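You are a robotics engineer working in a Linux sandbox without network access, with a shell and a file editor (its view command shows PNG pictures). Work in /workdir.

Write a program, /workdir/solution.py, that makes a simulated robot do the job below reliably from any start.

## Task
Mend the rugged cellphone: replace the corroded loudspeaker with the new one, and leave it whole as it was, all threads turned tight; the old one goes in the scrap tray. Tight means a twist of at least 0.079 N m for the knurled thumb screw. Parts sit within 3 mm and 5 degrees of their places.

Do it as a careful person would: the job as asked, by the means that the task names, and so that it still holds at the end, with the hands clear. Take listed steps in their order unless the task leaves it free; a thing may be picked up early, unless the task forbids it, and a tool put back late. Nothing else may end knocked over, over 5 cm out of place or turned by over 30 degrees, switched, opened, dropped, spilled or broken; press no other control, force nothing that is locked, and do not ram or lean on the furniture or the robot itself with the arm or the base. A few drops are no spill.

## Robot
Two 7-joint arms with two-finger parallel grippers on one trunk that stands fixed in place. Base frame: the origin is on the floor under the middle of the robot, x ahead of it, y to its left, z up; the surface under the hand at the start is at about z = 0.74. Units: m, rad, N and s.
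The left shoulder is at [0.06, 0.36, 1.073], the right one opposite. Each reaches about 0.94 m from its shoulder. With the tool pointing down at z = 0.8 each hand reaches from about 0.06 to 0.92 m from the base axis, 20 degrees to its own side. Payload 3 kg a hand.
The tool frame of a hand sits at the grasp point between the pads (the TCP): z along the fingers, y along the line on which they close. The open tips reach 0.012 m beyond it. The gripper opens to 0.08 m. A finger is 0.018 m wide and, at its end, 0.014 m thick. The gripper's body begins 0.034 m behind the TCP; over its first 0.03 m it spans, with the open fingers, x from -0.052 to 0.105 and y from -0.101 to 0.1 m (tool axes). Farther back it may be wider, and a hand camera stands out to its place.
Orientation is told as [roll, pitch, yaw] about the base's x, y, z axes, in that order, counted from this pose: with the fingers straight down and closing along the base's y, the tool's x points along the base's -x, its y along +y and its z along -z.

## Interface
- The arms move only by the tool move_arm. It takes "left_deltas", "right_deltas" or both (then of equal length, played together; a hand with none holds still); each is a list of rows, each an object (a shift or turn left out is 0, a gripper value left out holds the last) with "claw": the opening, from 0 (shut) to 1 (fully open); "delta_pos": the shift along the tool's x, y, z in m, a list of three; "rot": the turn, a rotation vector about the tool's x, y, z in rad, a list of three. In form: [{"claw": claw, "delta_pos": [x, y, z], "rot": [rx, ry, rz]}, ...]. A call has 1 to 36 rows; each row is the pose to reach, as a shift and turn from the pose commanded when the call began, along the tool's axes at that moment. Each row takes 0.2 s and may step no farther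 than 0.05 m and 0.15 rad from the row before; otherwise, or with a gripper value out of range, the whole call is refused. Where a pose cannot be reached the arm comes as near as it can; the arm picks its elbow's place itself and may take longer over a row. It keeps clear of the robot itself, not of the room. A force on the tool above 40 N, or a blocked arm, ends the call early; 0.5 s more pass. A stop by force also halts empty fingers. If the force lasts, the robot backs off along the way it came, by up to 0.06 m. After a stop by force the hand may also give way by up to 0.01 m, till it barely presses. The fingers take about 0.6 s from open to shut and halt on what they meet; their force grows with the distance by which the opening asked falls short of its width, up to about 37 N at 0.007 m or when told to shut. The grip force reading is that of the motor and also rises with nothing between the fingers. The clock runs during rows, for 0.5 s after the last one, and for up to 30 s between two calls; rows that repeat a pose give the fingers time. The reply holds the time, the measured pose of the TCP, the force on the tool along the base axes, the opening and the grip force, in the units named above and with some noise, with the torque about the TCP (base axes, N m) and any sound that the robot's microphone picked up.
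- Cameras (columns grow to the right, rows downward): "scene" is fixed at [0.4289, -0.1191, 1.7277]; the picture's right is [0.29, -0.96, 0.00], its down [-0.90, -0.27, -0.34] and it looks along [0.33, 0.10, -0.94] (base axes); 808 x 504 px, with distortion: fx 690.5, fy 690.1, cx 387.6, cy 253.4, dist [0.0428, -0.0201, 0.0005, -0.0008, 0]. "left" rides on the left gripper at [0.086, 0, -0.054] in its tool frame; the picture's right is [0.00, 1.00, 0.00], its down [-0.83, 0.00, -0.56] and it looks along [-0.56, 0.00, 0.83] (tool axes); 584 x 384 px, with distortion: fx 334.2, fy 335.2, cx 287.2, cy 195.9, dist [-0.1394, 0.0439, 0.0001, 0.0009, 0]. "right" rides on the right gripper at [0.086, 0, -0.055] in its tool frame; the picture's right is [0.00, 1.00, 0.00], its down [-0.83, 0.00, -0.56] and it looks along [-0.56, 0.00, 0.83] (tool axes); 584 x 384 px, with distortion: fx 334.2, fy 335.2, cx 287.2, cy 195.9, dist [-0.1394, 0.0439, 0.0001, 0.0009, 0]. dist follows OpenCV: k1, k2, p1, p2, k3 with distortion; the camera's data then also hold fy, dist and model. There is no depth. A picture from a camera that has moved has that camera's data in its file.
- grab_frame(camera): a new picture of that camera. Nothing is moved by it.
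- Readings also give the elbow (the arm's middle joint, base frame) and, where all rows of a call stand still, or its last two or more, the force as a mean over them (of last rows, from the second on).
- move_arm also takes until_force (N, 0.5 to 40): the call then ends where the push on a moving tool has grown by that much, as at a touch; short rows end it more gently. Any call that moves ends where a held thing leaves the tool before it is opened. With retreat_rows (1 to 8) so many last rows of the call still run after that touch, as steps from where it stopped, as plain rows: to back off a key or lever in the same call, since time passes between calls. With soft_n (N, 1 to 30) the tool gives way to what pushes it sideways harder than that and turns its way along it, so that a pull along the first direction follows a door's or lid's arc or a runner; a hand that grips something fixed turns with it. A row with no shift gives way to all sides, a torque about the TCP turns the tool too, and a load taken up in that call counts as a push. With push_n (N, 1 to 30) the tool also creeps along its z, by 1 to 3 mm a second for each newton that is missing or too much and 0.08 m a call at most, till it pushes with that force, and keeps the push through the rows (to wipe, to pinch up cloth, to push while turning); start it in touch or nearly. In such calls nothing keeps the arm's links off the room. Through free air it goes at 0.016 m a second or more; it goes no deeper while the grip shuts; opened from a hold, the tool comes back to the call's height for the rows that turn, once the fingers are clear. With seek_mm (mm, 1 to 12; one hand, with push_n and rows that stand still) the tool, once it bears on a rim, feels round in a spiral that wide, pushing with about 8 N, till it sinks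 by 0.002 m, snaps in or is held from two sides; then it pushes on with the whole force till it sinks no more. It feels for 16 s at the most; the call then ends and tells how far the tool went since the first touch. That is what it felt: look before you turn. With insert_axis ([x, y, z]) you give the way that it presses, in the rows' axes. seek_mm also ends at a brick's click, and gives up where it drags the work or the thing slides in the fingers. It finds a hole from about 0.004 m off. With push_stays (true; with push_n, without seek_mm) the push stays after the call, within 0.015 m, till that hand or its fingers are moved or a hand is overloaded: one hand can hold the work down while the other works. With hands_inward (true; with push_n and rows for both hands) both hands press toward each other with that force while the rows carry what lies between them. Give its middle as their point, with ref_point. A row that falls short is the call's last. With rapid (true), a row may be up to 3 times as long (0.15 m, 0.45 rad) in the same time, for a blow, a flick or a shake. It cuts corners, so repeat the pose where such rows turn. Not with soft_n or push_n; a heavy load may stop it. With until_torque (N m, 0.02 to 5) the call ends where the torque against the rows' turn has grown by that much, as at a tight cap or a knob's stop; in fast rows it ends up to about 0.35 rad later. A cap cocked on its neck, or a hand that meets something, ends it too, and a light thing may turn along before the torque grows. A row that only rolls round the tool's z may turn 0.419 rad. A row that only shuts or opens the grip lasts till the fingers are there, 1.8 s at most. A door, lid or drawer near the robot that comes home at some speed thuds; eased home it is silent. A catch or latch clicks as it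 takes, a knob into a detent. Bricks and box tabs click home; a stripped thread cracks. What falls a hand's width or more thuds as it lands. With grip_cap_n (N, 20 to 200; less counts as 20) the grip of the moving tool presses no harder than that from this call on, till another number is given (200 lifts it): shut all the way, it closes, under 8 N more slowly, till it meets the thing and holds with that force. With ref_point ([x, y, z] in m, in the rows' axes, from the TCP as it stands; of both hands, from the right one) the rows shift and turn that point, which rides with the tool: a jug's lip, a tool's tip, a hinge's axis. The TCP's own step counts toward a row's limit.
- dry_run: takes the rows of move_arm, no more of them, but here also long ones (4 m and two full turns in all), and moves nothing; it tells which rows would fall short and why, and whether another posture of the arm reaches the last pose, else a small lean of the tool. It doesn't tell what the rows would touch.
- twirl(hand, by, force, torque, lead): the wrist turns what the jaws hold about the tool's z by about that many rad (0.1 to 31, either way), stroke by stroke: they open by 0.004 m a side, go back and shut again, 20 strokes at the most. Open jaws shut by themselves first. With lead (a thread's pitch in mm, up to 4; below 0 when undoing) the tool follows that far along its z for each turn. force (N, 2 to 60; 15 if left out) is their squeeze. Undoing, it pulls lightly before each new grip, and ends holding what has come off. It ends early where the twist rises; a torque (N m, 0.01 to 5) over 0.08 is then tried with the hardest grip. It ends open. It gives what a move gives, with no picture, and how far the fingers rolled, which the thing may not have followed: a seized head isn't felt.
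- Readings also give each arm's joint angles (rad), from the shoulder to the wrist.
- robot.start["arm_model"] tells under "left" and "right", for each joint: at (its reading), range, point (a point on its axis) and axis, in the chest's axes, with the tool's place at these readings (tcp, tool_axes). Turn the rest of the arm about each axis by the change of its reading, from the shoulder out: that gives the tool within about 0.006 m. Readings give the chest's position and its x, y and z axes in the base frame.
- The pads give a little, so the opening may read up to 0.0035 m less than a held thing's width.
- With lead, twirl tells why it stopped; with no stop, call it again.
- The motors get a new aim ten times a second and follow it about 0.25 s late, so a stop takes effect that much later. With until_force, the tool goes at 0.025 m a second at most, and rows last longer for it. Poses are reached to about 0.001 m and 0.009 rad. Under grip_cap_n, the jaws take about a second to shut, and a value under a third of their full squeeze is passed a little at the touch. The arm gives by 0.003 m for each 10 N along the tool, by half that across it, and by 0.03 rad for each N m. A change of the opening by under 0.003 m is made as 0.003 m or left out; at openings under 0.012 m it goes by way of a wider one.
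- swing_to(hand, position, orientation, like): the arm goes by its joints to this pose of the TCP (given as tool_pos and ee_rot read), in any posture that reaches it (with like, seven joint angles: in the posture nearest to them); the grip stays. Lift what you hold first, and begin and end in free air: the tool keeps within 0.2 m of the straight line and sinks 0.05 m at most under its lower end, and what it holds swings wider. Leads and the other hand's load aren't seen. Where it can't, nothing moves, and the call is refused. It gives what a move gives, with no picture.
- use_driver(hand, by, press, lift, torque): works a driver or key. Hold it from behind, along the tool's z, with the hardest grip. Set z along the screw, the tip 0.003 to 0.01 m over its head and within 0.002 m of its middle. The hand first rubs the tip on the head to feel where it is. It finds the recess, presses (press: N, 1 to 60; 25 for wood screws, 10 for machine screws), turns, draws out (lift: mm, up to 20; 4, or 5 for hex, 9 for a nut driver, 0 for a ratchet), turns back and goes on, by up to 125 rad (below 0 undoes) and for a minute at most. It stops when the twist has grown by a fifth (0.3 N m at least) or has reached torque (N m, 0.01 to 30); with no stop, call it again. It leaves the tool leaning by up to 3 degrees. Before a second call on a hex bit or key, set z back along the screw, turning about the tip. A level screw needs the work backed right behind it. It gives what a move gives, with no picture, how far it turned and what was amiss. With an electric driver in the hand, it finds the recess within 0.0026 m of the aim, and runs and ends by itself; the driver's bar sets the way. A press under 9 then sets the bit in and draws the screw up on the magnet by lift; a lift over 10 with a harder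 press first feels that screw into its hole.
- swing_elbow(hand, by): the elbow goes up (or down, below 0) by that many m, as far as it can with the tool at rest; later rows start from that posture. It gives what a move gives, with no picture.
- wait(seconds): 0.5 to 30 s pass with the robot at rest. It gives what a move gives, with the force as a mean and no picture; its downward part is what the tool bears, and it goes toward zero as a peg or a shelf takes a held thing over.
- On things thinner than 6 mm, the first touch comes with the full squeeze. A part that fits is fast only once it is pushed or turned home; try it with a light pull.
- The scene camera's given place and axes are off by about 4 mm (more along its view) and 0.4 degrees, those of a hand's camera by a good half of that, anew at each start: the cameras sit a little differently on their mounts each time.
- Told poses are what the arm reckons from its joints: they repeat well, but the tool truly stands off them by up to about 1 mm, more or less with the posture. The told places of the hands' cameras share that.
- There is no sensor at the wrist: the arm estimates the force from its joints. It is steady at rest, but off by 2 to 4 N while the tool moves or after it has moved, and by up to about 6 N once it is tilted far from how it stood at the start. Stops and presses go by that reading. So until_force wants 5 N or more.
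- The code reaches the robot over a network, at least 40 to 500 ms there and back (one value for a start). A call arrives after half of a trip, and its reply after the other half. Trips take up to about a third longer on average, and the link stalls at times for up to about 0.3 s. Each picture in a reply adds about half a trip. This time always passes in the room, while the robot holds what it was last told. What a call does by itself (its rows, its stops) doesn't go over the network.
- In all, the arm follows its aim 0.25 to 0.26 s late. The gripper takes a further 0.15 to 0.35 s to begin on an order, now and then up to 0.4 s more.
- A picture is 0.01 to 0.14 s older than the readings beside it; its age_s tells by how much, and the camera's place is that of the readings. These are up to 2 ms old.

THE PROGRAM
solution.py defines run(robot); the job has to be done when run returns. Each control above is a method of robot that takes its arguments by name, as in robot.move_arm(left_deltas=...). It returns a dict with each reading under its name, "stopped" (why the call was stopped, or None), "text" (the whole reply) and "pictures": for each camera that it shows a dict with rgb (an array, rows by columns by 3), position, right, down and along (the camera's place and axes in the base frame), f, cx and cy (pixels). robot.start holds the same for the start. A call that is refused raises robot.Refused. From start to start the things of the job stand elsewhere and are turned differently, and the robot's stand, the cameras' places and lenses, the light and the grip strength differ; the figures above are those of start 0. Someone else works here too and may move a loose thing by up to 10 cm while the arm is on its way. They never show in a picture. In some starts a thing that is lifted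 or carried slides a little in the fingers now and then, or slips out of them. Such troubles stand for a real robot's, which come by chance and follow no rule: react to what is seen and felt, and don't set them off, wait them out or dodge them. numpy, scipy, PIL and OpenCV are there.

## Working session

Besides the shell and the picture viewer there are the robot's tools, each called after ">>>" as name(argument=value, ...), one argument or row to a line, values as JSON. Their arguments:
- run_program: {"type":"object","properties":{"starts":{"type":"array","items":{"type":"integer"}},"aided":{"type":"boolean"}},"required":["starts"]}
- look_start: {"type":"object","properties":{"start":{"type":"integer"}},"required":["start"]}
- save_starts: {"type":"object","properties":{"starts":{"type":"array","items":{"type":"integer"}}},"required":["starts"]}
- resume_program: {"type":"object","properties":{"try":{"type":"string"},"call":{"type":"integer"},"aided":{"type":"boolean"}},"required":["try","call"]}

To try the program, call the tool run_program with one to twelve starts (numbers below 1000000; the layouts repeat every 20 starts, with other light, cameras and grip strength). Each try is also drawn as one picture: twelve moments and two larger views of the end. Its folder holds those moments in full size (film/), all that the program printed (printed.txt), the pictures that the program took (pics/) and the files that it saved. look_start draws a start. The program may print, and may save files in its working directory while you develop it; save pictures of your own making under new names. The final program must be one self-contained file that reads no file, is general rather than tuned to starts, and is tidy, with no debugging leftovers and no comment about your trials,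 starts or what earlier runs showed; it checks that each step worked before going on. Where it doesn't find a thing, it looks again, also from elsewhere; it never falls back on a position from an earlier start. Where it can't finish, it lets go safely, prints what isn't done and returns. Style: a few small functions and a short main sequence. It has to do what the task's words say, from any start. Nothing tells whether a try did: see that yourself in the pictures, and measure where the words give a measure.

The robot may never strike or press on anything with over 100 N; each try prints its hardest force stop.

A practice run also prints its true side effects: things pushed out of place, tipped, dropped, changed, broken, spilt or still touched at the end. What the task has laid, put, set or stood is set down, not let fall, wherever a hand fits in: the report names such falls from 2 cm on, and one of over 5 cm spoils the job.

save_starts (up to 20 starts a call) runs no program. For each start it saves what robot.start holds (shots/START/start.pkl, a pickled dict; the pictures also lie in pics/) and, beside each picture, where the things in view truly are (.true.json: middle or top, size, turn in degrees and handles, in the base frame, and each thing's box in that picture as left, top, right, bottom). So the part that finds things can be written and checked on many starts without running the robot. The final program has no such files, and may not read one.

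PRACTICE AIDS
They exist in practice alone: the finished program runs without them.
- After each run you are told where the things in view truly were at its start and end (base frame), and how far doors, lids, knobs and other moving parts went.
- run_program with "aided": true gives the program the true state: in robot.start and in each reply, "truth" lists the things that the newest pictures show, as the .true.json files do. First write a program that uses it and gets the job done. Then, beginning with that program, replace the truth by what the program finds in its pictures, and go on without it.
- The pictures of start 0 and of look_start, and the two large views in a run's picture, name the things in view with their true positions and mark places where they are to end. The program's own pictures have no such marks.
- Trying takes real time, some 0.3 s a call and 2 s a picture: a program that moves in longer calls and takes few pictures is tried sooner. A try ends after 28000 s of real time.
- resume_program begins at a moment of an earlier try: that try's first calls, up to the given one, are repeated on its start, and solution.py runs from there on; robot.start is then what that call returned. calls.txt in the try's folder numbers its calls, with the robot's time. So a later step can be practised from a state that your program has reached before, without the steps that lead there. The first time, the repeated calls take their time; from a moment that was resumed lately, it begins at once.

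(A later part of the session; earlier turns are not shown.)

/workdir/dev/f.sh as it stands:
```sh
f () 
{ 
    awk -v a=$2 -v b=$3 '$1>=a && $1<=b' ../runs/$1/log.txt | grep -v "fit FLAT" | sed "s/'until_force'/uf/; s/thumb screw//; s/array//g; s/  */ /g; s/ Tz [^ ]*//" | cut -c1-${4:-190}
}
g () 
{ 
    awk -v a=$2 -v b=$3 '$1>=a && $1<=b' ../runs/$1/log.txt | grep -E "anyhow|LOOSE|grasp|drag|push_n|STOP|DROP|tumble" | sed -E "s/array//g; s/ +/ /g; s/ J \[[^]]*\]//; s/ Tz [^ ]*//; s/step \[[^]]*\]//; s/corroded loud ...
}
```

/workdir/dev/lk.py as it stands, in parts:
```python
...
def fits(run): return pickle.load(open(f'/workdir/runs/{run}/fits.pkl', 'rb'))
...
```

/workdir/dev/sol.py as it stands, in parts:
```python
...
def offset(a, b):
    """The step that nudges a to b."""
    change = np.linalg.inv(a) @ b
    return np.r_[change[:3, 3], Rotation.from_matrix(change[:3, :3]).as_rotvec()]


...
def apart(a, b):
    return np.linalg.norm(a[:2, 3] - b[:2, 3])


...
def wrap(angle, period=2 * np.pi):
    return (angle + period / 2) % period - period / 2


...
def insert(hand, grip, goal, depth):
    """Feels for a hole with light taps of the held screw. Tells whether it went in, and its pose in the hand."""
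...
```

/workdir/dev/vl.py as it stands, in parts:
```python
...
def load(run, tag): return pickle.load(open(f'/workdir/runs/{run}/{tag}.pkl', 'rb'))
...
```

```bash
cd /workdir/dev; python3 sm.py 043; cat tw.py; python3 tw.py 043; ls ../runs/043_start100 | grep -v '^L'
```

```text
043_start100 g35 |0 |1 ok0.4x2 |2 ok0.6x2 |3 HELD@137:0.91[0.0,-0.0,3.9,0.0,-0.3,0.2] ok-0.1 |4 HELD@161:1.0[1.1,-0.0,3.4,0.1,-0.6,-0.3] ok-0.5 |5 SLIP@185 any(z743,t0) |6 ok1.3 |7 ok0.1 |8 NOGRIP@259 any(z743,t0) SLIP@276 any(z743,t0) ok0.5 |9 HELD@326:1.0[0.5,-0.0,-1.6,0.0,1.5,0.1] ok-0.8 |10 HELD@350:0.9[-0.1,0.0,3.9,-0.1,-0.2,0.0] ok0.3 |11 ok0.2 t05 t08 t07 t08 t07 t11 t08 t11 t04 t12 t14 t11 t11 t09 t05 t01 t03 t14 t13 |12 HELD@474:1.0[-1.4,-0.2,0.0,-0.0,0.0,-0.0] FAIL@498:11.0x6 ok-0.1 t05 t06 t05 t06 t12 t09 t09 t1 t07 t15 t19 t1 t11 t09 t08 t05
043_start101 g44 |0 |1 ok3.5x2 |2 ok1.9 |3 ok0.5 |4 HELD@159:0.99[0.9,-0.1,3.2,-0.0,-0.2,0.3] ok-0.6 |5 ok0.1 |6 ok-1.0 low@215:loudspeaker=0.37 |7 seek[-1.4,-0.3,-1.7] ok0.0 |8 ok-0.2 |9 HELD@288:1.0[0.8,-0.1,3.4,-0.0,0.0,0.0] ok-0.8 |10 HELD@312:0.94[0.2,-0.1,-4.0,-0.0,-0.2,-0.1] HELD@312:0.65[-0.2,-0.0,3.4,0.0,2.2,0.0] ok0.2 |11 ok0.4 t06 t06 t07 t06 t06 t15 t1 t11 t17 t09 t08 t1 t15 t14 t11 t12 |12 ok0.1 t04 t04 t05 t07 t1 t07 t12 t08 t08 t09 t1 t14 t13 t12 t1 t06
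043_start102 g35 |0 |1 HELD@75:1.0[1.6,-0.0,-0.0,0.0,-0.0,-0.0] SLIP@76 any(z748,t90) any(z748,t90) any(z748,t90) any(z748,t90) NOGRIP@116 any(z748,t90) any(z748,t90) any(z748,t90) NOGRIP@142 drag@149 any(z748,t90) NOGRIP@161 any(z748,t90) NOGRIP@174 drag@180 any(z749,t180) NOGRIP@192 any(z749,t180) tumble@211 any(z749,t180) tumble@230 any(z748,t90) tumble@248 any(z746,t58) ok-0.9x3 |2 ok2.2 |3 HELD@332:0.61[-0.4,0.0,3.6,-0.1,2.2,0.2] ok0.3 |4 HELD@357:1.0[0.8,-0.0,3.3,-0.1,-0.3,0.4] ok-0.7 |5 ok0.1 |6 ok-0.0 low@411:loudspeaker=0.5 |7 ok0.3 |8 low@443:frame=0.42 any(z743,t0) ok0.0 |9 HELD@489:1.0[0.9,-0.0,3.5,0.2,-0.1,-0.2] ok-0.6 |10 ok0.7 HELD@531:0.64[-0.3,0.1,3.4,-0.0,2.1,0.1] ok0.2 |11 ok0.5 t06 t05 t07 t13 t07 t1 t09 t09 t12 t09 t09 t09 t09 t11 t09 t09 |12 FAIL@671:10.1x6 ok0.7 t14 t09 t05 t05 t07 t1 t08 t08 t1 t05 t05 t15 t11 t09 t08 t08
043_start103 g32 |0 |1 ok2.3 |2 ok2.1 |3 HELD@133:0.62[-0.2,-0.1,3.6,0.1,2.1,-0.3] ok0.3 |4 HELD@159:0.99[1.0,-0.1,3.2,-0.0,-0.5,0.1] ok-0.0 |5 ok0.2 |6 ok-0.1 low@211:loudspeaker=0.52 |7 seek[-1.8,0.4,-1.9] ok0.5 |8 ok-0.1 |9 HELD@282:1.0[0.4,-0.1,3.3,-0.0,-0.1,0.1] ok-0.4 |10 HELD@308:0.66[-1.0,-0.1,3.6,-0.0,2.0,0.1] ok0.3 |11 ok0.5 t04 t15 t07 t23 t07 t09 t1 t04 t07 t09 t08 t15 t01 t1 t07 t08 t11 |12 ok0.4 t07 t06 t08 t05 t08 t17 t04 t12 t07 t1 t04 t0 t11 t11 t09 t1 t05 t09 t13
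043_start104 g38 |0 |1 ok0.4x2 |2 ok3.8 |3 HELD@140:0.86[0.2,0.2,3.8,-0.1,-0.2,0.1] ok-0.1 |4 HELD@166:1.0[1.0,0.1,-1.3,-0.1,-0.5,-0.0] HELD@166:1.0[1.0,0.1,2.7,-0.1,-0.5,-0.0] ok-0.9 |5 ok-0.1 |6 ok0.0 low@219:loudspeaker=0.49 |7 SLIP@234 any(z752,t24) ok0.3 |8 ok-0.4 |9 HELD@308:1.0[0.3,0.1,2.9,-0.1,-0.1,0.1] ok-1.1 |10 ok-0.0 |11 ok0.2 t07 t08 t04 t11 t09 t08 t09 t09 t06 t12 t09 t08 t11 t12 t18 t03 |12 ok0.3 t06 t08 t07 t07 t06 t07 t12 t07 t07 t08 t08 t1 t1 t17 t06 t08
043_start105 g46 |0 |1 ok-0.8 |2 ok3.7 |3 HELD@133:0.87[-0.2,-0.1,4.2,-0.0,0.0,-0.1] ok0.2 |4 HELD@156:1.0[0.8,-0.1,3.0,-0.0,-0.4,0.1] ok-0.4 |5 ok0.2 |6 ok0.0 low@214:loudspeaker=0.5 |7 seek[-0.3,0.7,-1.7] ok0.3 |8 seek[-0.9,-0.2,0.1] ok-0.1 |9 HELD@285:1.0[0.9,-0.1,3.2,0.1,-0.0,-0.1] ok-0.5 |10 HELD@309:0.62[-0.5,-0.2,3.7,0.0,2.0,0.2] ok0.2 |11 ok0.4 t04 t04 t04 t08 t09 t09 t11 t05 t12 t11 t11 t15 t09 t14 t13 t12 |12 ok0.3 t09 t07 t08 t15 t07 t15 t09 t16 t04 t07 t07 t14 t13 t12 t13 t03
043_start106 g46 |0 |1 ok0.2 |2 ok2.4 |3 HELD@132:0.9[0.1,-0.1,3.9,0.2,-0.3,-0.0] ok0.1 |4 HELD@155:1.0[0.5,-0.1,3.6,0.0,-0.6,0.1] ok-0.5 |5 ok1.2 |6 ok0.1 |7 ok0.3 |8 ok0.1 |9 HELD@278:1.0[0.5,-0.1,3.6,0.0,-0.3,-0.1] ok-0.5 |10 HELD@302:0.92[-0.4,-0.1,4.2,0.0,-0.3,0.2] ok0.6 |11 ok0.2 t04 t07 t07 t08 t07 t15 t09 t16 t17 t06 t13 t07 t13 t16 t12 t11 |12 ok0.7 t06 t07 t05 t03 t07 t08 t08 t11 t12 t09 t08 t01 t04 t01 t1 t15 t22
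043_start107 g40 |0 |1 ok2.6 |2 ok1.4x2 |3 HELD@136:0.93[-0.1,-0.1,-2.5,-0.2,0.0,0.1] HELD@136:0.92[-0.1,-0.1,1.6,-0.2,0.0,0.1] ok0.3 |4 HELD@161:1.0[0.7,-0.0,3.2,-0.0,-0.4,-0.1] ok-0.5 |5 ok-0.0 |6 ok-0.3 low@215:loudspeaker=0.38 |7 seek[-1.3,-0.2,-0.7] ok-0.4 |8 ok-0.1 |9 HELD@286:1.0[1.2,-0.0,3.4,-0.1,-0.2,0.2] ok-0.7 |10 HELD@310:0.91[-0.1,-0.1,4.2,0.2,-0.2,-0.1] ok0.2 |11 ok-0.2 t05 t06 t09 t08 t15 t11 t13 t11 t09 t05 t08 t09 t09 t08 t05 t07 |12 ok0.2 t06 t06 t06 t05 t08 t07 t13 t06 t11 t06 t1 t1 t15 t1 t11 t04
043_start108 g39 |0 |1 HELD@73:1.0[1.5,-0.1,-0.0,-0.0,-0.0,-0.0] ok1.6 |2 ok2.3x2 |3 HELD@134:0.87[-0.5,-0.1,4.2,0.1,-0.3,0.0] ok0.5 |4 HELD@157:1.0[0.6,-0.1,3.2,0.1,-0.4,-0.2] ok-0.4 |5 ok0.1 |6 ok-0.0 low@214:loudspeaker=0.42 |7 ok0.6 |8 ok-0.2 |9 HELD@282:1.0[0.6,-0.1,3.3,0.1,-0.0,0.0] ok-0.6 |10 HELD@306:0.86[-0.1,-0.1,4.3,-0.0,-0.2,0.1] seek[-1.3,0.9,0.2] ok0.3 |11 ok0.1 t09 t04 t07 t07 t12 t1 t11 t08 t09 t05 t07 t18 t1 t08 t04 t1 |12 ok0.2 t03 t07 t15 t05 t06 t07 t09 t17 t09 t06 t04 t11 t14 t09 t1 t1
043_start109 g36 |0 |1 ok3.1 |2 HELD@109:1.0[1.5,-0.1,-0.0,-0.0,-0.0,-0.0] ok-0.4x4 |3 ok0.4 |4 HELD@167:1.0[0.8,-0.0,3.6,-0.0,-0.3,-0.1] ok-0.5 |5 ok0.4 |6 ok0.1 |7 seek[-1.3,-1.5,-2.0] FAIL@241:1.5 seek[-0.7,-0.3,-0.1] FAIL@251:1.8 seek[-1.0,0.4,-0.3] ok1.4 |8 ok0.1 |9 HELD@310:1.0[0.5,-0.0,3.5,-0.0,-0.0,-0.3] ok-0.4 |10 HELD@334:0.65[-0.3,0.0,3.8,0.0,1.3,-0.1] ok0.5 |11 ok0.5 t05 t04 t06 t07 t13 t09 t12 t09 t09 t06 t06 t1 t08 t08 t05 t08 |12 ok0.4 t07 t06 t08 t07 t08 t08 t09 t06 t1 t1 t07 t01 t09 t07 t08 t08 t08 t1 t1
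import re, glob, sys, numpy as np
rows=[]
for d in sorted(sum([glob.glob(f'/workdir/runs/{p}*') for p in sys.argv[1:]], [])):
    seq=[]; g=0
    def flush():
        global seq
        if seq:
            t=np.array([s[0] for s in seq]); a=np.array([s[1] for s in seq]); a=-((-a-45)%180+45); da=-np.diff(a)
            k=np.r_[False, da<2.5]; first=np.argmax(np.convolve(da<2.5,[1,1],'valid')==2)+1
            print(d[-11:], f'g{g:.0f} start {a[0]:.0f} knee@{first} {a[first]:.0f} end {a[-1]:.0f} n{len(t)} plateau {t[first:].mean():.3f}±{t[first:].std()/np.sqrt(len(t)-first):.3f}')
            rows.extend((ai-a[first], ti, i>=first) for i,(ai,ti) in enumerate(zip(a,t)))
        seq=[]
    for l in open(d+'/log.txt'):
        m=re.search(r' twist (\S+) \[\d+, -?\d+, \d+, (\S+),',l)
        if m: seq.append((float(m.group(1)),float(m.group(2))))
        m=re.search(r' g ([\d.]+)',l)
        if m and seq and float(m.group(1))>10: g=float(m.group(1))
        if '=== step' in l or 'end;' in l: flush()
R=np.array(rows)
for lo in range(-25,35,5):
    k=(R[:,0]>=lo)&(R[:,0]<lo+5)
    if k.sum(): print(lo, k.sum(), R[k,1].mean().round(3), (R[k,1].std()/np.sqrt(k.sum())).round(3))
43_start100 g34 start -107 knee@6 -131 end -145 n19 plateau 0.080±0.016
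43_start100 g34 start -111 knee@7 -136 end -145 n16 plateau 0.104±0.013
43_start101 g43 start -118 knee@2 -121 end -149 n16 plateau 0.108±0.009
43_start101 g43 start -93 knee@7 -121 end -130 n16 plateau 0.100±0.008
43_start102 g34 start -137 knee@4 -151 end -172 n16 plateau 0.093±0.003
43_start102 g34 start -85 knee@7 -110 end -118 n16 plateau 0.088±0.010
43_start103 g31 start -89 knee@7 -113 end -123 n17 plateau 0.080±0.011
43_start103 g31 start -110 knee@4 -128 end -145 n19 plateau 0.087±0.011
43_start104 g37 start -92 knee@7 -119 end -128 n16 plateau 0.098±0.013
43_start104 g37 start -108 knee@2 -114 end -138 n16 plateau 0.086±0.008
43_start105 g45 start -91 knee@10 -133 end -140 n16 plateau 0.123±0.008
43_start105 g45 start -112 knee@8 -146 end -156 n16 plateau 0.091±0.015
43_start106 g46 start -89 knee@9 -127 end -135 n16 plateau 0.111±0.012
43_start106 g44 start -107 knee@3 -117 end -149 n17 plateau 0.076±0.018
43_start107 g39 start -91 knee@7 -119 end -126 n16 plateau 0.079±0.006
43_start107 g39 start -109 knee@8 -133 end -139 n16 plateau 0.096±0.011
43_start108 g38 start -94 knee@7 -120 end -127 n16 plateau 0.088±0.013
43_start108 g38 start -106 knee@8 -133 end -141 n16 plateau 0.091±0.010
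43_start109 g35 start -93 knee@7 -117 end -125 n16 plateau 0.077±0.005
43_start109 g35 start -94 knee@4 -109 end -124 n19 plateau 0.079±0.006
-25 13 0.075 0.017
-20 16 0.098 0.007
-15 16 0.094 0.006
-10 63 0.084 0.005
-5 73 0.096 0.004
0 47 0.089 0.004
5 24 0.096 0.006
10 21 0.08 0.009
15 18 0.074 0.006
20 19 0.071 0.007
25 10 0.045 0.019
30 3 0.067 0.012
calls.txt
film
film.png
fits.pkl
log.txt
pics
printed.txt
solution.py
state0.pkl
state1.pkl
state10.pkl
state11.pkl
state12.pkl
state2.pkl
state3.pkl
state4.pkl
state5.pkl
state6.pkl
state7.pkl
state8.pkl
state9.pkl
truths.pkl
```

View /workdir/runs/043_start102/film.png

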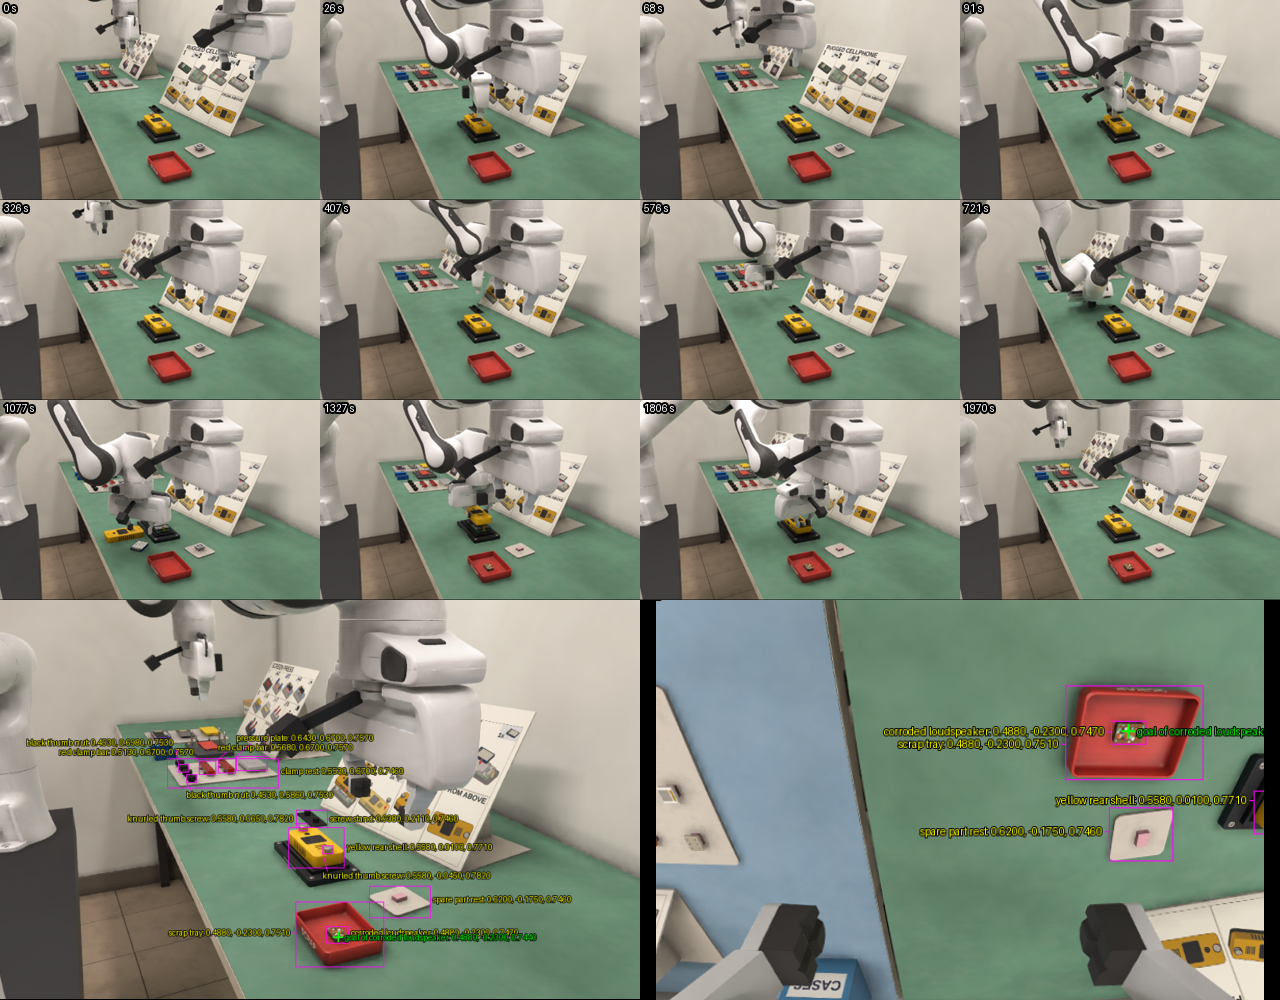

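```bash
cd /workdir/dev; . ./f.sh; f 043_start109 222 285 230
```

```text
 222 735.3 fit LOOSE corroded loudspeaker [58, 59] [ 578.2 -123.7 751.3 -7.6 -0.9 -0.8] 0.9 step [-0.2 0.0 0.2 -0.8 -0.9 -0.1] true [578, -124, 747, -7.0, 0]
 222 735.3 === step 7 fit the new loudspeaker
 223 739.2 move_ l 15 [ 449.1 399.2 1000.9 -0.1 -0.1 -0.2] J [ 13 -23 -19 -10 1] F [ 2.2 -2.5 -0.3] w 0.0798 g 0.0 
 224 743.0 move_ r 16 [564.7 33.5 825.8 90.1 0.1 0.2] J [ 33 36 5 -5 -49] F [-0.3 1.6 -0.6] w 0.08 g 0.0 
 226 744.8 move_ r 4 [607.4 33.5 807.6 90.4 0.1 0.0] J [ 31 42 5 -5 -52] F [-0.5 1.4 -0.2] w 0.08 g 0.3 
 227 744.8 fit LOOSE speaker pocket [60, 61] [607.0 35.1 759.3 -89.9 1.2 0.7] 0.94 step [-0.9 0.6 -1.4 0.7 1.2 -0.4] true [608, 60, 766, -90.0, 0]
 228 747.2 move_ r 8 [ 661.5 -185.4 827.7 90.0 -0.1 -0.1] J [ 12 33 4 -4 -71] F [-0.9 1.6 -1.1] w 0.08 g 0.1 
 230 749.0 move_ r 4 [ 699.9 -184.1 807.4 90.5 -0.1 -0.2] J [ 12 41 4 -4 -73] F [-2.4 0.9 1.0] w 0.08 g 0.1 
 231 749.0 fit LOOSE new loudspeaker [62, 63] [ 699.7 -184.8 759.3 -89.1 0.3 -0.4] 1.0 step [ 0.4 -0.2 0.4 -0.4 0.3 0.3] true [701, -186, 755, -89.0, 0]
 232 750.3 move_ r 2 [ 699.9 -184.1 807.6 90.5 -0.1 -0.2] J [ 12 41 4 -4 -73] F [-2.4 1.0 1.0] w 0.042 g 0.0 
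 233 754.9 move_ r 20 {uf: 8} [ 699.8 -184.8 768.2 90.8 0.2 0.0] J [ 13 45 2 -3 -73] F [-0.6 0.6 0.7] w 0.042 g 0.2 
 234 756.3 move_ r 1 [ 699.8 -184.8 768.3 90.8 0.2 0.0] J [ 13 45 2 -3 -73] F [-0.6 0.6 0.7] w 0.0269 g 35.1 
 234 756.3 grasp ok new loudspeaker [ 699.8 -184.6 768.0 90.6 -0.0 0.0] true [700, -186, 756, -89.0, 0]
 235 758.3 move_ r 6 {uf: 20} [ 699.9 -184.7 800.8 90.8 0.2 0.0] J [ 13 41 3 -3 -73] F [-0.3 1.0 -0.8] w 0.0269 g 34.8 
 236 763.9 move_ r 25 [622.6 -1.9 800.6 90.9 0.3 0.1] J [ 28 42 5 -6 -55] F [-0.4 -1.4 0.3] w 0.0269 g 34.7 
 237 766.0 move_ r 7 [606.3 34.5 800.1 90.8 0.3 0.1] J [ 31 43 5 -6 -51] F [0.2 0.3 0.4] w 0.0269 g 34.8 
 238 766.0 fit HELD new loudspeaker [64] [606.0 34.5 791.1 -89.1 0.0 -0.0] 1.0 step [ 0.3 -0.3 0.3 0.0 0.1 0.1] true [607, 33, 787, -89.0, 0]
 238 766.0 put new loudspeaker grip [ 0.0 0.3 -9.0 -179.9 0.3 0.0] goal [607.0 35.1 766.3 -89.6 0.0 0.0]
 239 767.0 move_ r 1 [607.4 35.0 797.6 90.3 0.3 0.0] J [ 31 44 5 -6 -51] F [-0.3 1.2 -1.0] w 0.0269 g 35.0 
 240 770.0 move_ r 14 {uf: 6} [607.6 35.3 779.2 90.3 0.3 0.1] J [ 31 46 5 -6 -51] F [-0.3 0.5 1.5] w 0.0269 g 34.7 STOP 
 241 776.0 move_ r 3 {'push_n': 8, 'seek_mm': 3} [606.3 33.8 776.9 90.4 -0.2 -0.2] J [ 31 46 6 -6 -51] F [1.7 0.0 0.8] w 0.0269 g 35.3 STOP ['the right tool went since the first touch: [-0.0013, -0.0015, -0.002]', 'stopped in row 
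 241 776.0 put done False dz 1.5 true [607, 32, 765, -90.0, 1]
 242 777.6 move_ r 4 {uf: 20} [606.4 33.2 800.1 90.4 -0.2 -0.2] J [ 30 43 6 -6 -51] F [-0.1 0.7 -0.5] w 0.0269 g 34.8 
 243 779.9 move_ r 8 [567.1 34.4 824.4 90.4 0.1 0.3] J [ 31 36 7 -6 -49] F [ 0.2 0.2 -0.3] w 0.0269 g 35.0 
 245 782.4 move_ r 8 [607.0 34.0 805.7 90.4 0.3 0.0] J [ 30 43 6 -7 -50] F [-0.6 1.5 0.1] w 0.0269 g 35.1 
 246 782.4 fit LOOSE speaker pocket [65, 66] [606.6 34.1 759.9 -90.1 0.4 0.7] 0.94 step [-0.4 0.2 -0.6 0.7 0.4 -0.4] true [608, 60, 766, -90.0, 0]
 247 783.8 move_ r 3 [606.9 34.1 800.3 90.4 0.3 0.0] J [ 30 43 6 -7 -50] F [0.1 0.1 0.1] w 0.0269 g 35.0 
 248 783.8 fit HELD new loudspeaker [67] [606.6 34.0 791.7 -89.4 0.3 0.1] 1.0 step [0.1 0.0 0.4 0.0 0.2 0.1] true [608, 33, 788, -90.0, 0]
 248 783.8 put new loudspeaker grip [ -0.0 0.3 -8.6 -179.8 0.6 0.1] goal [606.7 34.6 766.3 -89.5 0.0 0.0]
 249 784.9 move_ r 1 [607.3 35.2 797.8 90.4 0.3 0.0] J [ 30 44 6 -7 -50] F [-0.3 0.2 -0.1] w 0.0269 g 34.9 
 250 788.1 move_ r 14 {uf: 6} [607.9 35.0 778.7 90.4 0.3 0.0] J [ 30 46 6 -7 -50] F [-1.4 0.6 0.3] w 0.0269 g 35.1 STOP 
 251 795.5 move_ r 3 {'push_n': 8, 'seek_mm': 3} [606.4 34.7 776.7 89.8 0.3 -0.4] J [ 31 46 6 -8 -49] F [0.8 0.7 0.3] w 0.0269 g 35.0 STOP ['the right tool went since the first touch: [-0.0007, -0.0003, -0.0001]', 'stopped in row 
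 251 795.5 put done False dz 1.8 true [607, 33, 765, -90.0, 0]
 252 797.1 move_ r 4 {uf: 20} [606.1 34.1 800.0 89.8 0.4 -0.4] J [ 30 43 6 -7 -49] F [ 0.1 1.2 -0.7] w 0.0269 g 35.3 
 253 799.3 move_ r 8 [566.6 34.3 824.4 90.3 0.1 -0.1] J [ 31 36 7 -7 -48] F [ 0.4 1.2 -0.8] w 0.0269 g 34.8 
 255 801.8 move_ r 8 [606.6 34.1 805.2 90.3 0.1 -0.1] J [ 30 43 7 -7 -50] F [-0.5 1.1 0.1] w 0.0269 g 35.4 
 256 801.8 fit LOOSE speaker pocket [68, 69] [606.7 34.4 759.9 -90.2 0.3 0.7] 0.95 step [-0.5 0.2 -0.8 0.7 0.3 -0.4] true [608, 60, 766, -90.0, 0]
 257 803.3 move_ r 3 [606.8 35.5 800.4 90.3 0.5 0.1] J [ 30 43 7 -8 -50] F [-0.9 1.1 1.0] w 0.0269 g 35.1 
 258 803.3 fit HELD new loudspeaker [70] [606.5 35.5 792.1 -89.6 -0.0 -0.0] 1.0 step [-0.1 0.0 0.3 -0.0 -0.1 -0.0] true [608, 34, 788, -90.0, 0]
 258 803.3 put new loudspeaker grip [ 0.1 0.3 -8.3 -179.9 0.5 0.1] goal [606.8 34.9 766.3 -89.8 0.0 0.0]
 259 804.3 move_ r 1 [606.6 34.3 797.2 90.3 0.5 0.1] J [ 30 44 7 -8 -50] F [-0.7 1.3 0.6] w 0.0269 g 34.7 
 260 807.5 move_ r 14 {uf: 6} [607.4 34.6 776.2 90.3 0.5 0.1] J [ 30 46 6 -8 -50] F [-0.4 0.3 1.4] w 0.0269 g 34.9 STOP 
 261 813.9 move_ r 3 {'push_n': 8, 'seek_mm': 3} [606.6 35.1 776.0 89.8 0.3 0.0] J [ 30 46 7 -8 -49] F [-0.3 -1.2 0.5] w 0.0269 g 35.3 STOP ['the right tool went since the first touch: [-0.001, 0.0004, -0.0003]', 'stopped in row 3
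 261 813.9 put done True dz 1.4 true [607, 34, 765, -90.0, 0]
 262 815.1 move_ r 1 [606.5 35.1 776.0 89.8 0.3 0.0] J [ 30 46 7 -8 -49] F [-1.0 -0.3 0.2] w 0.0418 g 0.0 
 263 817.0 move_ r 6 {uf: 20} [606.7 34.8 807.5 89.8 0.3 0.0] J [ 29 43 7 -8 -49] F [-1.1 0.2 -1.7] w 0.0418 g 0.0 
 264 818.5 move_ r 4 [566.9 34.5 831.5 90.3 -0.2 -0.1] J [ 30 35 8 -8 -47] F [ 0.8 1.0 -0.6] w 0.0798 g 0.1 
 266 820.2 move_ r 4 [606.4 35.8 812.1 89.7 0.0 0.1] J [ 29 42 8 -8 -49] F [-1.3 0.4 -0.6] w 0.0798 g 0.1 
 267 820.2 fit LOOSE new loudspeaker [71, 72] [606.5 35.7 767.3 -89.9 0.6 0.2] 1.0 step [-0.2 0.1 -0.6 0.2 0.6 0.4] true [607, 34, 764, -90.0, 0]
 267 820.2 === step 8 put back the inner frame
 268 823.9 move_ r 14 [ 450.1 -399.6 1001.1 0.0 -0.2 0.2] J [ 7 -22 -13 -6 -1] F [-1.1 1.1 -0.6] w 0.0798 g 0.1 
 269 827.7 move_ l 16 [567.2 59.3 843.7 -90.0 0.2 0.0] J [ 32 27 -1 1 -60] F [ 3.0 -2.2 1.1] w 0.0798 g 0.1 
 271 829.4 move_ l 4 [607.7 59.9 823.8 -90.0 0.1 0.0] J [ 31 34 -2 2 -62] F [ 2.5 -1.4 0.2] w 0.0798 g 0.1 
 272 829.4 fit LOOSE open phone [73, 74] [607.6 59.8 778.4 -90.0 -0.0 -0.2] 1.0 step [-0.2 -0.1 0.4 -0.2 -0.0 0.0] true [608, 60, 766, -90.0, 0]
 273 831.5 move_ l 6 [567.3 208.4 827.3 -90.0 -0.1 0.2] J [ 20 21 -3 3 -75] F [ 3.1 -1.0 0.4] w 0.0798 g 0.0 
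 275 833.2 move_ l 4 [607.4 208.0 807.5 -90.0 -0.1 0.2] J [ 20 28 -4 4 -77] F [ 1.8 -1.6 0.5] w 0.0798 g 0.0 
 276 833.2 fit LOOSE inner frame [75, 76] [607.4 208.2 742.0 -90.0 0.1 -0.3] 0.93 step [ 0.1 -0.0 0.1 -0.3 0.1 0.0] true [608, 208, 743, -90.0, 0]
 277 834.9 move_ l 2 [607.4 208.0 807.5 -90.0 -0.1 0.2] J [ 20 28 -4 4 -77] F [ 1.9 -1.6 0.5] w 0.0609 g 0.1 
 278 840.6 move_ l 25 {uf: 8} [607.4 208.4 758.4 -90.0 0.1 -0.3] J [ 19 35 -3 4 -78] F [ 2.8 -0.9 1.0] w 0.0609 g 0.1 
 279 841.8 move_ l 3 {uf: 8} [607.3 208.4 752.6 -90.0 0.1 -0.3] J [ 19 36 -3 4 -78] F [ 2.3 -1.4 0.8] w 0.0609 g 0.0 
 280 843.5 move_ l 1 [607.2 208.4 752.6 -90.0 0.1 -0.3] J [ 19 36 -3 4 -78] F [ 2.2 -1.5 0.9] w 0.0458 g 34.9 
 280 843.5 grasp ok inner frame [607.3 208.3 752.0 -90.0 0.0 -0.0] true [607, 208, 743, -90.0, 0]
 281 845.9 move_ l 8 {uf: 20} [607.3 208.2 795.2 -90.0 0.1 -0.3] J [ 19 30 -3 3 -77] F [ 3.5 -1.3 -1.8] w 0.0458 g 35.4 
 282 846.7 move_ l 1 [607.3 208.2 795.0 -90.0 0.1 -0.3] J [ 19 30 -3 3 -77] F [ 3.5 -1.4 -1.7] w 0.0458 g 34.9 
 283 851.1 move_ l 19 [607.3 59.6 795.0 -90.0 0.1 -0.3] J [ 31 37 -3 3 -63] F [ 1.3 -0.2 0.9] w 0.0458 g 34.6 
 284 852.4 move_ l 3 [607.4 59.7 795.1 -90.0 0.1 -0.3] J [ 31 37 -3 3 -63] F [ 1.3 -0.2 0.9] w 0.0458 g 34.8 
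 285 852.4 fit HELD inner frame [77] [607.5 59.7 784.7 -89.9 -0.2 -0.3] 0.85 step [-0.1 0.1 0.2 0.0 -0.2 0.1] true [607, 60, 786, -90.0, 0]
 285 852.4 put inner frame grip [ 0.1 0.1 -10.4 0.1 -0.3 0.0] goal [607.5 59.9 770.4 -90.0 0.0 -0.0]
```

```bash
cd /workdir/dev; . ./f.sh; f 043_start100 462 512 200; grep -h "put new\|fit HELD new\|fit FLAT speaker pocket\|fit FLAT new" ../runs/043_start10{1,3,5,6,7,8}/log.txt | sed 's/  */ /g; s/step \[[^]]*\]//' | cut -c1-170
```

```text
 463 1387.8 move_ l 4 [708.0 9.6 826.1 -90.3 0.1 -0.1] J [ 17 52 16 -16 -54] F [ 0.4 -1.6 -0.9] w 0.0799 g 0.1 
 464 1387.8 fit LOOSE rear shell [115, 116] [708.1 9.7 781.1 -90.5 0.0 -0.2] 0.97 step [ 0.0 0.1 0.0 -0.2 0.0 -0.1] true [708, 10, 771, -91.0, 0]
 465 1392.4 move_ l 16 [788.6 250.2 827.3 0.0 0.0 0.0] J [10 51 -2 2 8] F [ 0.5 -3.6 -1.2] w 0.0799 g 0.0 
 467 1394.7 move_ l 4 [788.6 211.1 807.2 0.0 0.0 0.0] J [13 54 -1 2 11] F [ 0.1 -1.5 -0.5] w 0.0799 g 0.1 
 468 1394.7 fit LOOSE screw stand [117, 118] [788.3 211.6 741.7 0.0 -0.2 -0.3] 0.92 step [ 0.0 -0.0 -0.3 -0.3 -0.2 -0.2] true [788, 211, 746, -90.0, 0]
 469 1397.0 move_ l 2 [788.5 186.4 807.1 0.1 -0.1 0.1] J [14 55 -1 1 13] F [ 0.1 -1.7 -0.6] w 0.0294 g 0.0 
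 470 1402.2 move_ l 21 {uf: 8} [788.3 186.8 765.9 0.1 -0.1 0.1] J [14 60 -1 1 13] F [ 0.9 -0.8 -0.9] w 0.0294 g 0.1 
 471 1403.6 move_ l 1 [788.3 186.8 766.0 0.1 -0.1 0.1] J [14 60 -1 1 13] F [ 0.9 -0.7 -0.9] w 0.0149 g 34.0 
 471 1403.6 grasp ok lower [788.2 186.5 766.0 0.2 0.0 -0.0] true [788, 186, 754, -99.0, 3]
 472 1406.3 move_ l 8 {uf: 20} [788.5 186.6 811.9 0.1 -0.1 0.1] J [14 55 -1 1 13] F [ 1.1 -1.2 -1.4] w 0.0149 g 34.1 
 473 1410.3 move_ l 16 [688.1 139.9 811.6 0.1 -0.1 0.1] J [20 40 -1 1 19] F [ 0.5 -3.3 -0.6] w 0.0149 g 33.8 
 474 1410.3 fit HELD [119] [686.6 139.7 808.1 0.1 0.0 0.1] 1.0 step [-1.4 -0.2 0.0 -0.0 0.0 -0.0] true [687, 140, 799, -100.0, 2]
 474 1410.3 insert grip [-1.5 -0.2 -3.5 0.0 0.1 -0.0] goal [707.7 -45.4 795.2 -0.4 0.0 -0.0]
 475 1416.6 move_ l 24 [709.4 -45.0 812.0 -0.4 -0.3 -0.3] J [32 58 1 -1 32] F [ 1.1 -2.2 -0.2] w 0.0146 g 34.2 
 476 1418.5 move_ l 5 {uf: 6} [709.0 -45.2 803.7 -0.4 -0.3 -0.3] J [32 59 1 0 32] F [-0.8 -0.8 0.3] w 0.0146 g 33.8 
 477 1420.8 move_ l 10 {uf: 6} [709.0 -45.2 802.0 -0.4 -0.4 -0.2] J [32 59 1 -1 32] F [ 0.5 -1.9 0.5] w 0.0146 g 33.9 STOP 
 478 1421.9 move_ l 1 [709.0 -44.9 805.1 -0.4 -0.3 -0.5] J [32 59 1 0 32] F [ 0.0 -1.6 -2.7] w 0.0146 g 34.2 
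 479 1422.9 move_ l 1 [708.5 -45.0 805.3 -0.4 -0.3 -0.4] J [32 59 1 0 32] F [ 1.1 -0.8 -3.1] w 0.0146 g 34.0 
 480 1424.2 move_ l 2 {uf: 6} [708.5 -45.1 802.6 -0.4 -0.3 -0.4] J [32 59 1 0 32] F [-0.2 -0.8 -2.4] w 0.0146 g 34.2 
 481 1426.3 move_ l 10 {uf: 6} [708.7 -45.2 802.1 -0.4 -0.3 -0.2] J [32 59 1 -1 32] F [-0.4 -1.0 -0.9] w 0.0146 g 34.0 STOP 
 482 1427.3 move_ l 1 [708.6 -45.3 805.5 -0.4 -0.3 -0.4] J [32 59 1 0 32] F [-0.7 -1.2 -3.2] w 0.0146 g 33.8 
 483 1428.5 move_ l 1 [710.1 -45.1 805.9 -0.4 0.1 -0.3] J [32 60 1 0 32] F [-2.2 1.3 -2.8] w 0.0146 g 34.3 
 484 1429.9 move_ l 2 {uf: 6} [710.0 -45.1 803.1 -0.4 0.0 -0.3] J [32 60 1 0 32] F [ 0.3 -0.2 -1.2] w 0.0146 g 33.8 
 485 1431.9 move_ l 10 {uf: 6} [709.8 -45.5 802.6 -0.4 -0.2 -0.2] J [32 60 1 -1 32] F [ 1.2 -1.3 -1.3] w 0.0146 g 33.9 STOP 
 486 1433.0 move_ l 1 [710.2 -45.2 805.0 -0.4 0.1 -0.4] J [31 60 1 0 32] F [-1.1 0.2 -4.7] w 0.0146 g 34.2 
 487 1434.1 move_ l 1 [708.9 -44.4 806.1 -0.4 -0.1 -0.3] J [32 59 1 0 32] F [ 0.4 -2.3 -2.4] w 0.0146 g 34.0 
 488 1435.3 move_ l 2 {uf: 6} [709.0 -44.3 803.7 -0.4 -0.1 -0.3] J [32 59 1 0 32] F [ 0.7 -2.2 -1.9] w 0.0146 g 34.0 
 489 1437.5 move_ l 10 {uf: 6} [709.2 -44.9 802.2 -0.4 -0.1 -0.2] J [32 60 1 -1 32] F [ 1.1 -2.4 -0.9] w 0.0146 g 33.6 STOP 
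 490 1438.5 move_ l 1 [708.9 -44.8 805.4 -0.4 -0.1 -0.5] J [31 59 1 0 32] F [-0.7 -0.6 -2.9] w 0.0146 g 33.8 
 491 1439.6 move_ l 1 [709.0 -45.3 805.6 -0.4 -0.1 -0.3] J [32 59 1 0 32] F [-0.1 1.9 -3.5] w 0.0146 g 34.7 
 492 1440.8 move_ l 2 {uf: 6} [709.2 -45.4 803.0 -0.4 -0.1 -0.2] J [32 60 1 -1 32] F [-0.4 3.1 -1.6] w 0.0146 g 34.4 
 493 1442.9 move_ l 10 {uf: 6} [709.1 -45.5 802.1 -0.4 -0.1 -0.2] J [32 60 1 -1 32] F [-0.6 -0.1 -1.4] w 0.0146 g 34.0 STOP 
 494 1443.9 move_ l 1 [708.9 -45.4 803.9 -0.4 0.1 -0.2] J [32 59 1 -1 32] F [-0.2 2.1 -3.9] w 0.0146 g 33.8 
 495 1445.2 move_ l 1 [709.3 -47.0 807.2 -0.4 -0.2 -0.4] J [32 59 1 0 32] F [ 2.0 -0.8 -1.3] w 0.0146 g 33.8 
 496 1446.4 move_ l 2 {uf: 6} [709.9 -46.7 805.9 -0.4 -0.1 -0.3] J [32 60 1 0 32] F [0.1 0.3 2.5] w 0.0146 g 34.0 
 497 1448.1 move_ l 10 {uf: 6} [710.3 -47.0 805.9 -0.4 -0.1 -0.3] J [32 60 1 0 32] F [ 0.9 -0.9 -0.4] w 0.0146 g 34.4 STOP 
 498 1449.2 move_ l 1 [710.0 -46.7 809.7 -0.4 -0.1 -0.3] J [32 59 1 0 32] F [ 0.4 -1.9 -0.8] w 0.0146 g 34.5 
 498 1449.2 put done False dz 11.0 taps 6 true [709, -47, 794, -101.0, 0]
 499 1450.2 move_ l 1 {uf: 20} [710.1 -46.7 811.7 -0.4 -0.1 -0.3] J [32 59 1 0 32] F [ 0.4 -2.1 -2.6] w 0.0146 g 34.3 
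 500 1455.5 move_ l 22 [668.4 9.3 845.6 -90.0 0.1 -0.1] J [ 16 44 17 -16 -51] F [ 0.1 -0.7 -1.0] w 0.0146 g 33.9 
 502 1458.5 move_ l 8 [708.0 9.9 825.6 -90.1 -0.3 0.1] J [ 16 52 16 -16 -54] F [-0.1 -2.5 -1.4] w 0.0146 g 34.2 
 503 1458.5 fit LOOSE rear shell [120, 121] [708.4 9.7 780.8 -90.1 0.1 0.0] 0.78 step [ 0.3 0.2 -0.2 0.0 0.1 -0.4] true [708, 10, 771, -90.0, 0]
 504 1464.4 move_ l 22 [687.9 139.8 811.0 -0.1 0.1 0.2] J [20 41 -1 1 19] F [ 0.2 -2.9 -0.3] w 0.0146 g 33.8 
 505 1464.4 fit HELD [122] [687.4 139.9 804.1 -0.1 0.2 0.2] 1.0 step [ 1.0 0.3 0.0 0.0 -0.0 -0.0] true [687, 140, 796, -101.0, 0]
 505 1464.4 insert grip [-0.4 0.0 -6.9 0.0 0.1 -0.0] goal [708.2 -45.2 795.2 -0.2 0.0 0.0]
 506 1470.6 move_ l 24 [708.3 -45.0 811.9 -0.1 -0.2 -0.1] J [32 58 0 0 32] F [ 1.5 -1.3 -0.7] w 0.0146 g 34.2 
 507 1472.0 move_ l 3 {uf: 6} [709.0 -45.4 807.8 -0.1 -0.2 -0.2] J [32 59 0 0 32] F [0.3 0.1 0.0] w 0.0146 g 33.7 
 508 1475.2 move_ l 10 {uf: 6} [708.9 -45.3 802.0 -0.1 -0.2 -0.1] J [32 60 0 0 32] F [ 0.5 -1.2 -0.3] w 0.0146 g 34.3 STOP 
 508 1475.2 put done True dz -0.1 taps 1 true [708, -45, 787, -101.0, 0]
 509 1476.6 move_ l 1 [708.9 -45.2 802.0 -0.1 -0.2 -0.1] J [32 60 0 0 32] F [ 0.6 -1.3 -0.6] w 0.0294 g 0.1 
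 510 1477.7 move_ l 1 {uf: 20} [708.6 -45.2 807.3 -0.1 -0.2 -0.1] J [32 59 0 0 32] F [ 0.3 -1.8 -0.8] w 0.0294 g 0.0 
 511 1479.4 move_ l 4 [708.8 -85.1 860.4 -0.1 -0.2 -0.2] J [34 60 1 -1 34] F [-0.2 -1.8 0.4] w 0.0799 g 0.1 
 223 743.9 fit FLAT speaker pocket [61, 62] [657.9 82.7 761.0 -90.2 -0.0 -0.0] 0.87  true [658, 110, 766, -90.0, 0]
 227 748.6 fit FLAT new loudspeaker [63, 64] [ 686.5 -162.3 759.0 -74.8 -0.0 -0.0] 1.0  true [687, -163, 755, -75.0, 0]
 234 766.2 fit HELD new loudspeaker [65] [658.3 83.0 791.1 -90.0 -0.4 0.3] 1.0  true [658, 82, 788, -90.0, 0]
 234 766.2 put new loudspeaker grip [ 0.6 -0.1 -8.6 -180.0 -0.2 -0.0] goal [657.9 82.7 768.0 -90.2 -0.0 -0.0]
 243 782.6 fit FLAT new loudspeaker [66, 67] [657.4 82.8 768.0 -90.2 -0.0 -0.0] 1.0  true [657, 82, 764, -90.0, 0]
 217 690.8 fit FLAT speaker pocket [61, 62] [608.3 133.6 761.0 -89.8 -0.0 0.0] 0.94  true [608, 160, 766, -90.0, 0]
 221 694.9 fit FLAT new loudspeaker [63, 64] [ 647.8 -125.3 759.0 -96.1 -0.0 -0.0] 1.0  true [648, -125, 755, -96.0, 0]
 228 712.1 fit HELD new loudspeaker [65] [608.6 133.7 791.4 -90.2 0.4 0.3] 1.0  true [609, 134, 787, -90.0, 0]
 228 712.1 put new loudspeaker grip [-0.4 -0.2 -8.4 0.0 0.1 0.0] goal [608.3 133.6 768.0 -89.8 -0.0 0.0]
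 237 728.0 fit FLAT new loudspeaker [66, 67] [607.4 133.2 768.0 -90.2 -0.0 -0.0] 1.0  true [607, 133, 764, -90.0, 0]
 220 784.5 fit FLAT speaker pocket [61, 62] [657.5 33.6 761.0 -90.0 -0.0 0.0] 0.94  true [658, 60, 766, -90.0, 0]
 224 788.9 fit FLAT new loudspeaker [63, 64] [628.1 -72.9 759.0 -86.4 -0.0 0.0] 1.0  true [628, -73, 755, -86.0, 0]
 230 803.5 fit HELD new loudspeaker [65] [657.8 34.0 791.7 -90.1 -0.8 0.0] 1.0  true [658, 34, 787, -90.0, 0]
 230 803.5 put new loudspeaker grip [-0.3 -0.1 -8.3 -0.0 -0.2 0.0] goal [657.5 33.6 768.0 -90.0 -0.0 0.0]
 239 831.8 fit FLAT new loudspeaker [66, 67] [658.1 33.1 768.0 -89.7 -0.0 0.0] 1.0  true [658, 33, 764, -90.0, 0]
 216 720.4 fit FLAT speaker pocket [60, 61] [608.0 83.5 761.0 -90.2 -0.0 0.0] 0.94  true [608, 110, 766, -90.0, 0]
 220 724.9 fit FLAT new loudspeaker [62, 63] [666.0 -48.7 759.0 -55.1 0.0 0.0] 1.0  true [666, -48, 755, -55.0, 0]
 226 739.2 fit HELD new loudspeaker [64] [607.6 84.3 792.3 -90.0 -0.4 -0.2] 1.0  true [607, 85, 788, -90.0, 0]
 226 739.2 put new loudspeaker grip [-0.3 -0.1 -8.2 -0.0 -0.5 0.0] goal [608.0 83.5 768.0 -90.2 -0.0 0.0]
 234 749.7 fit FLAT new loudspeaker [65, 66] [607.8 82.8 768.0 -90.6 0.0 0.0] 1.0  true [608, 83, 764, -90.0, 0]
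 221 757.6 fit FLAT speaker pocket [61, 62] [558.4 83.9 761.0 -90.0 -0.0 -0.0] 0.94  true [558, 110, 766, -90.0, 0]
 225 763.2 fit FLAT new loudspeaker [63, 64] [ 518.3 -182.0 759.0 -75.1 -0.0 0.0] 1.0  true [518, -182, 755, -75.0, 0]
 232 783.3 fit HELD new loudspeaker [65] [557.9 84.2 792.1 -89.7 0.2 -0.2] 1.0  true [558, 84, 788, -90.0, 0]
 232 783.3 put new loudspeaker grip [ 0.0 -0.1 -8.6 0.0 0.1 -0.0] goal [558.4 83.9 768.0 -90.0 -0.0 -0.0]
 241 813.6 fit FLAT new loudspeaker [66, 67] [557.6 82.7 768.0 -90.4 -0.0 0.0] 1.0  true [557, 83, 764, -90.0, 0]
 220 766.9 fit FLAT speaker pocket [61, 62] [607.2 33.5 761.0 -90.2 -0.0 -0.0] 0.94  true [608, 60, 766, -90.0, 0]
 224 771.6 fit FLAT new loudspeaker [63, 64] [ 635.2 -104.7 759.0 -94.7 0.0 -0.0] 0.97  true [635, -104, 755, -95.0, 0]
 230 786.9 fit HELD new loudspeaker [65] [606.9 34.0 791.5 -90.4 0.3 -0.1] 1.0  true [607, 34, 787, -90.0, 0]
 230 786.9 put new loudspeaker grip [-0.8 -0.1 -9.1 -0.1 0.5 0.0] goal [607.2 33.5 768.0 -90.2 -0.0 -0.0]
 238 798.8 fit FLAT new loudspeaker [66, 67] [607.9 32.8 768.0 -90.0 -0.0 0.0] 1.0  true [608, 33, 764, -90.0, 0]
```

```bash
cd /workdir/dev; cat > t16.py <<'EOF'
import glob, pickle, numpy as np, sys
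sys.path.insert(0,'.')
from sol import *
np.set_printoptions(suppress=True, precision=2, linewidth=200)
R=[]
for d in sorted(glob.glob('../runs/03[0-5]_*')+glob.glob('../runs/043_*')):
    try: F=pickle.load(open(d+'/fits.pkl','rb'))
    except Exception: continue
    lo=[f for f in F if f['part']=='speaker pocket' and f['kind']=='LOOSE']
    fl=[i for i,f in enumerate(F) if f['part']=='speaker pocket' and f['kind']=='FLAT']
    if not fl: continue
    p=F[fl[0]]['at']
    sp=[f for f in F[fl[0]:] if f['part']=='new loudspeaker' and f['kind']=='FLAT' and apart(f['at'],p)<0.004]
    if not sp: continue
    o=offset(p,sp[-1]['at']); o[5]=wrap(o[5],np.pi)
    r=np.r_[(lo[0]['at'][2,3]-0.761)*1000, o[:3]*1000, np.degrees(o[5])]; R.append(r); print(d[-12:], r)
R=np.array(R); print(R.mean(0), R.std(0))
EOF
python3 t16.py
```

```text
/034_start79 [-1.34  0.56  0.25  7.   -0.45]
/035_start80 [-0.9  -0.26  0.17  7.   -0.18]
/035_start81 [-1.06 -0.08 -0.16  7.    0.49]
/035_start82 [-0.17  1.38 -0.67  7.   -0.11]
/035_start83 [-0.72  0.78  0.54  7.    0.  ]
/035_start84 [-0.24  0.32  0.71  7.    0.19]
/035_start85 [ 0.47  0.84  0.14  7.   -0.16]
/035_start86 [-0.93  1.19 -0.46  7.   -0.2 ]
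/035_start87 [-0.15  0.49 -0.21  7.    0.26]
/035_start88 [-0.31  0.39  0.17  7.    0.05]
/035_start89 [-0.46 -0.83  0.51  7.    0.2 ]
/035_start90 [-0.76 -0.23  0.11  7.    0.13]
/035_start91 [-0.3   0.54  0.29  7.   -0.25]
043_start100 [-1.17 -0.17 -0.15  7.    0.15]
043_start101 [-0.95 -0.12 -0.43  7.   -0.07]
043_start102 [-0.22 -0.43  0.03  8.6   0.15]
043_start103 [-0.36  0.47 -0.92  7.   -0.32]
043_start104 [-0.58  0.35 -0.13  7.    0.2 ]
043_start105 [-0.25  0.51  0.6   7.    0.29]
043_start106 [-0.64  0.72 -0.18  7.   -0.35]
043_start107 [-0.39  1.16 -0.82  7.   -0.34]
043_start108 [-0.31  0.76  0.68  7.    0.15]
043_start109 [-1.66 -1.29 -0.37  7.   -0.71]
[-0.58  0.31 -0.01  7.07 -0.04] [0.46 0.64 0.45 0.33 0.28]
```

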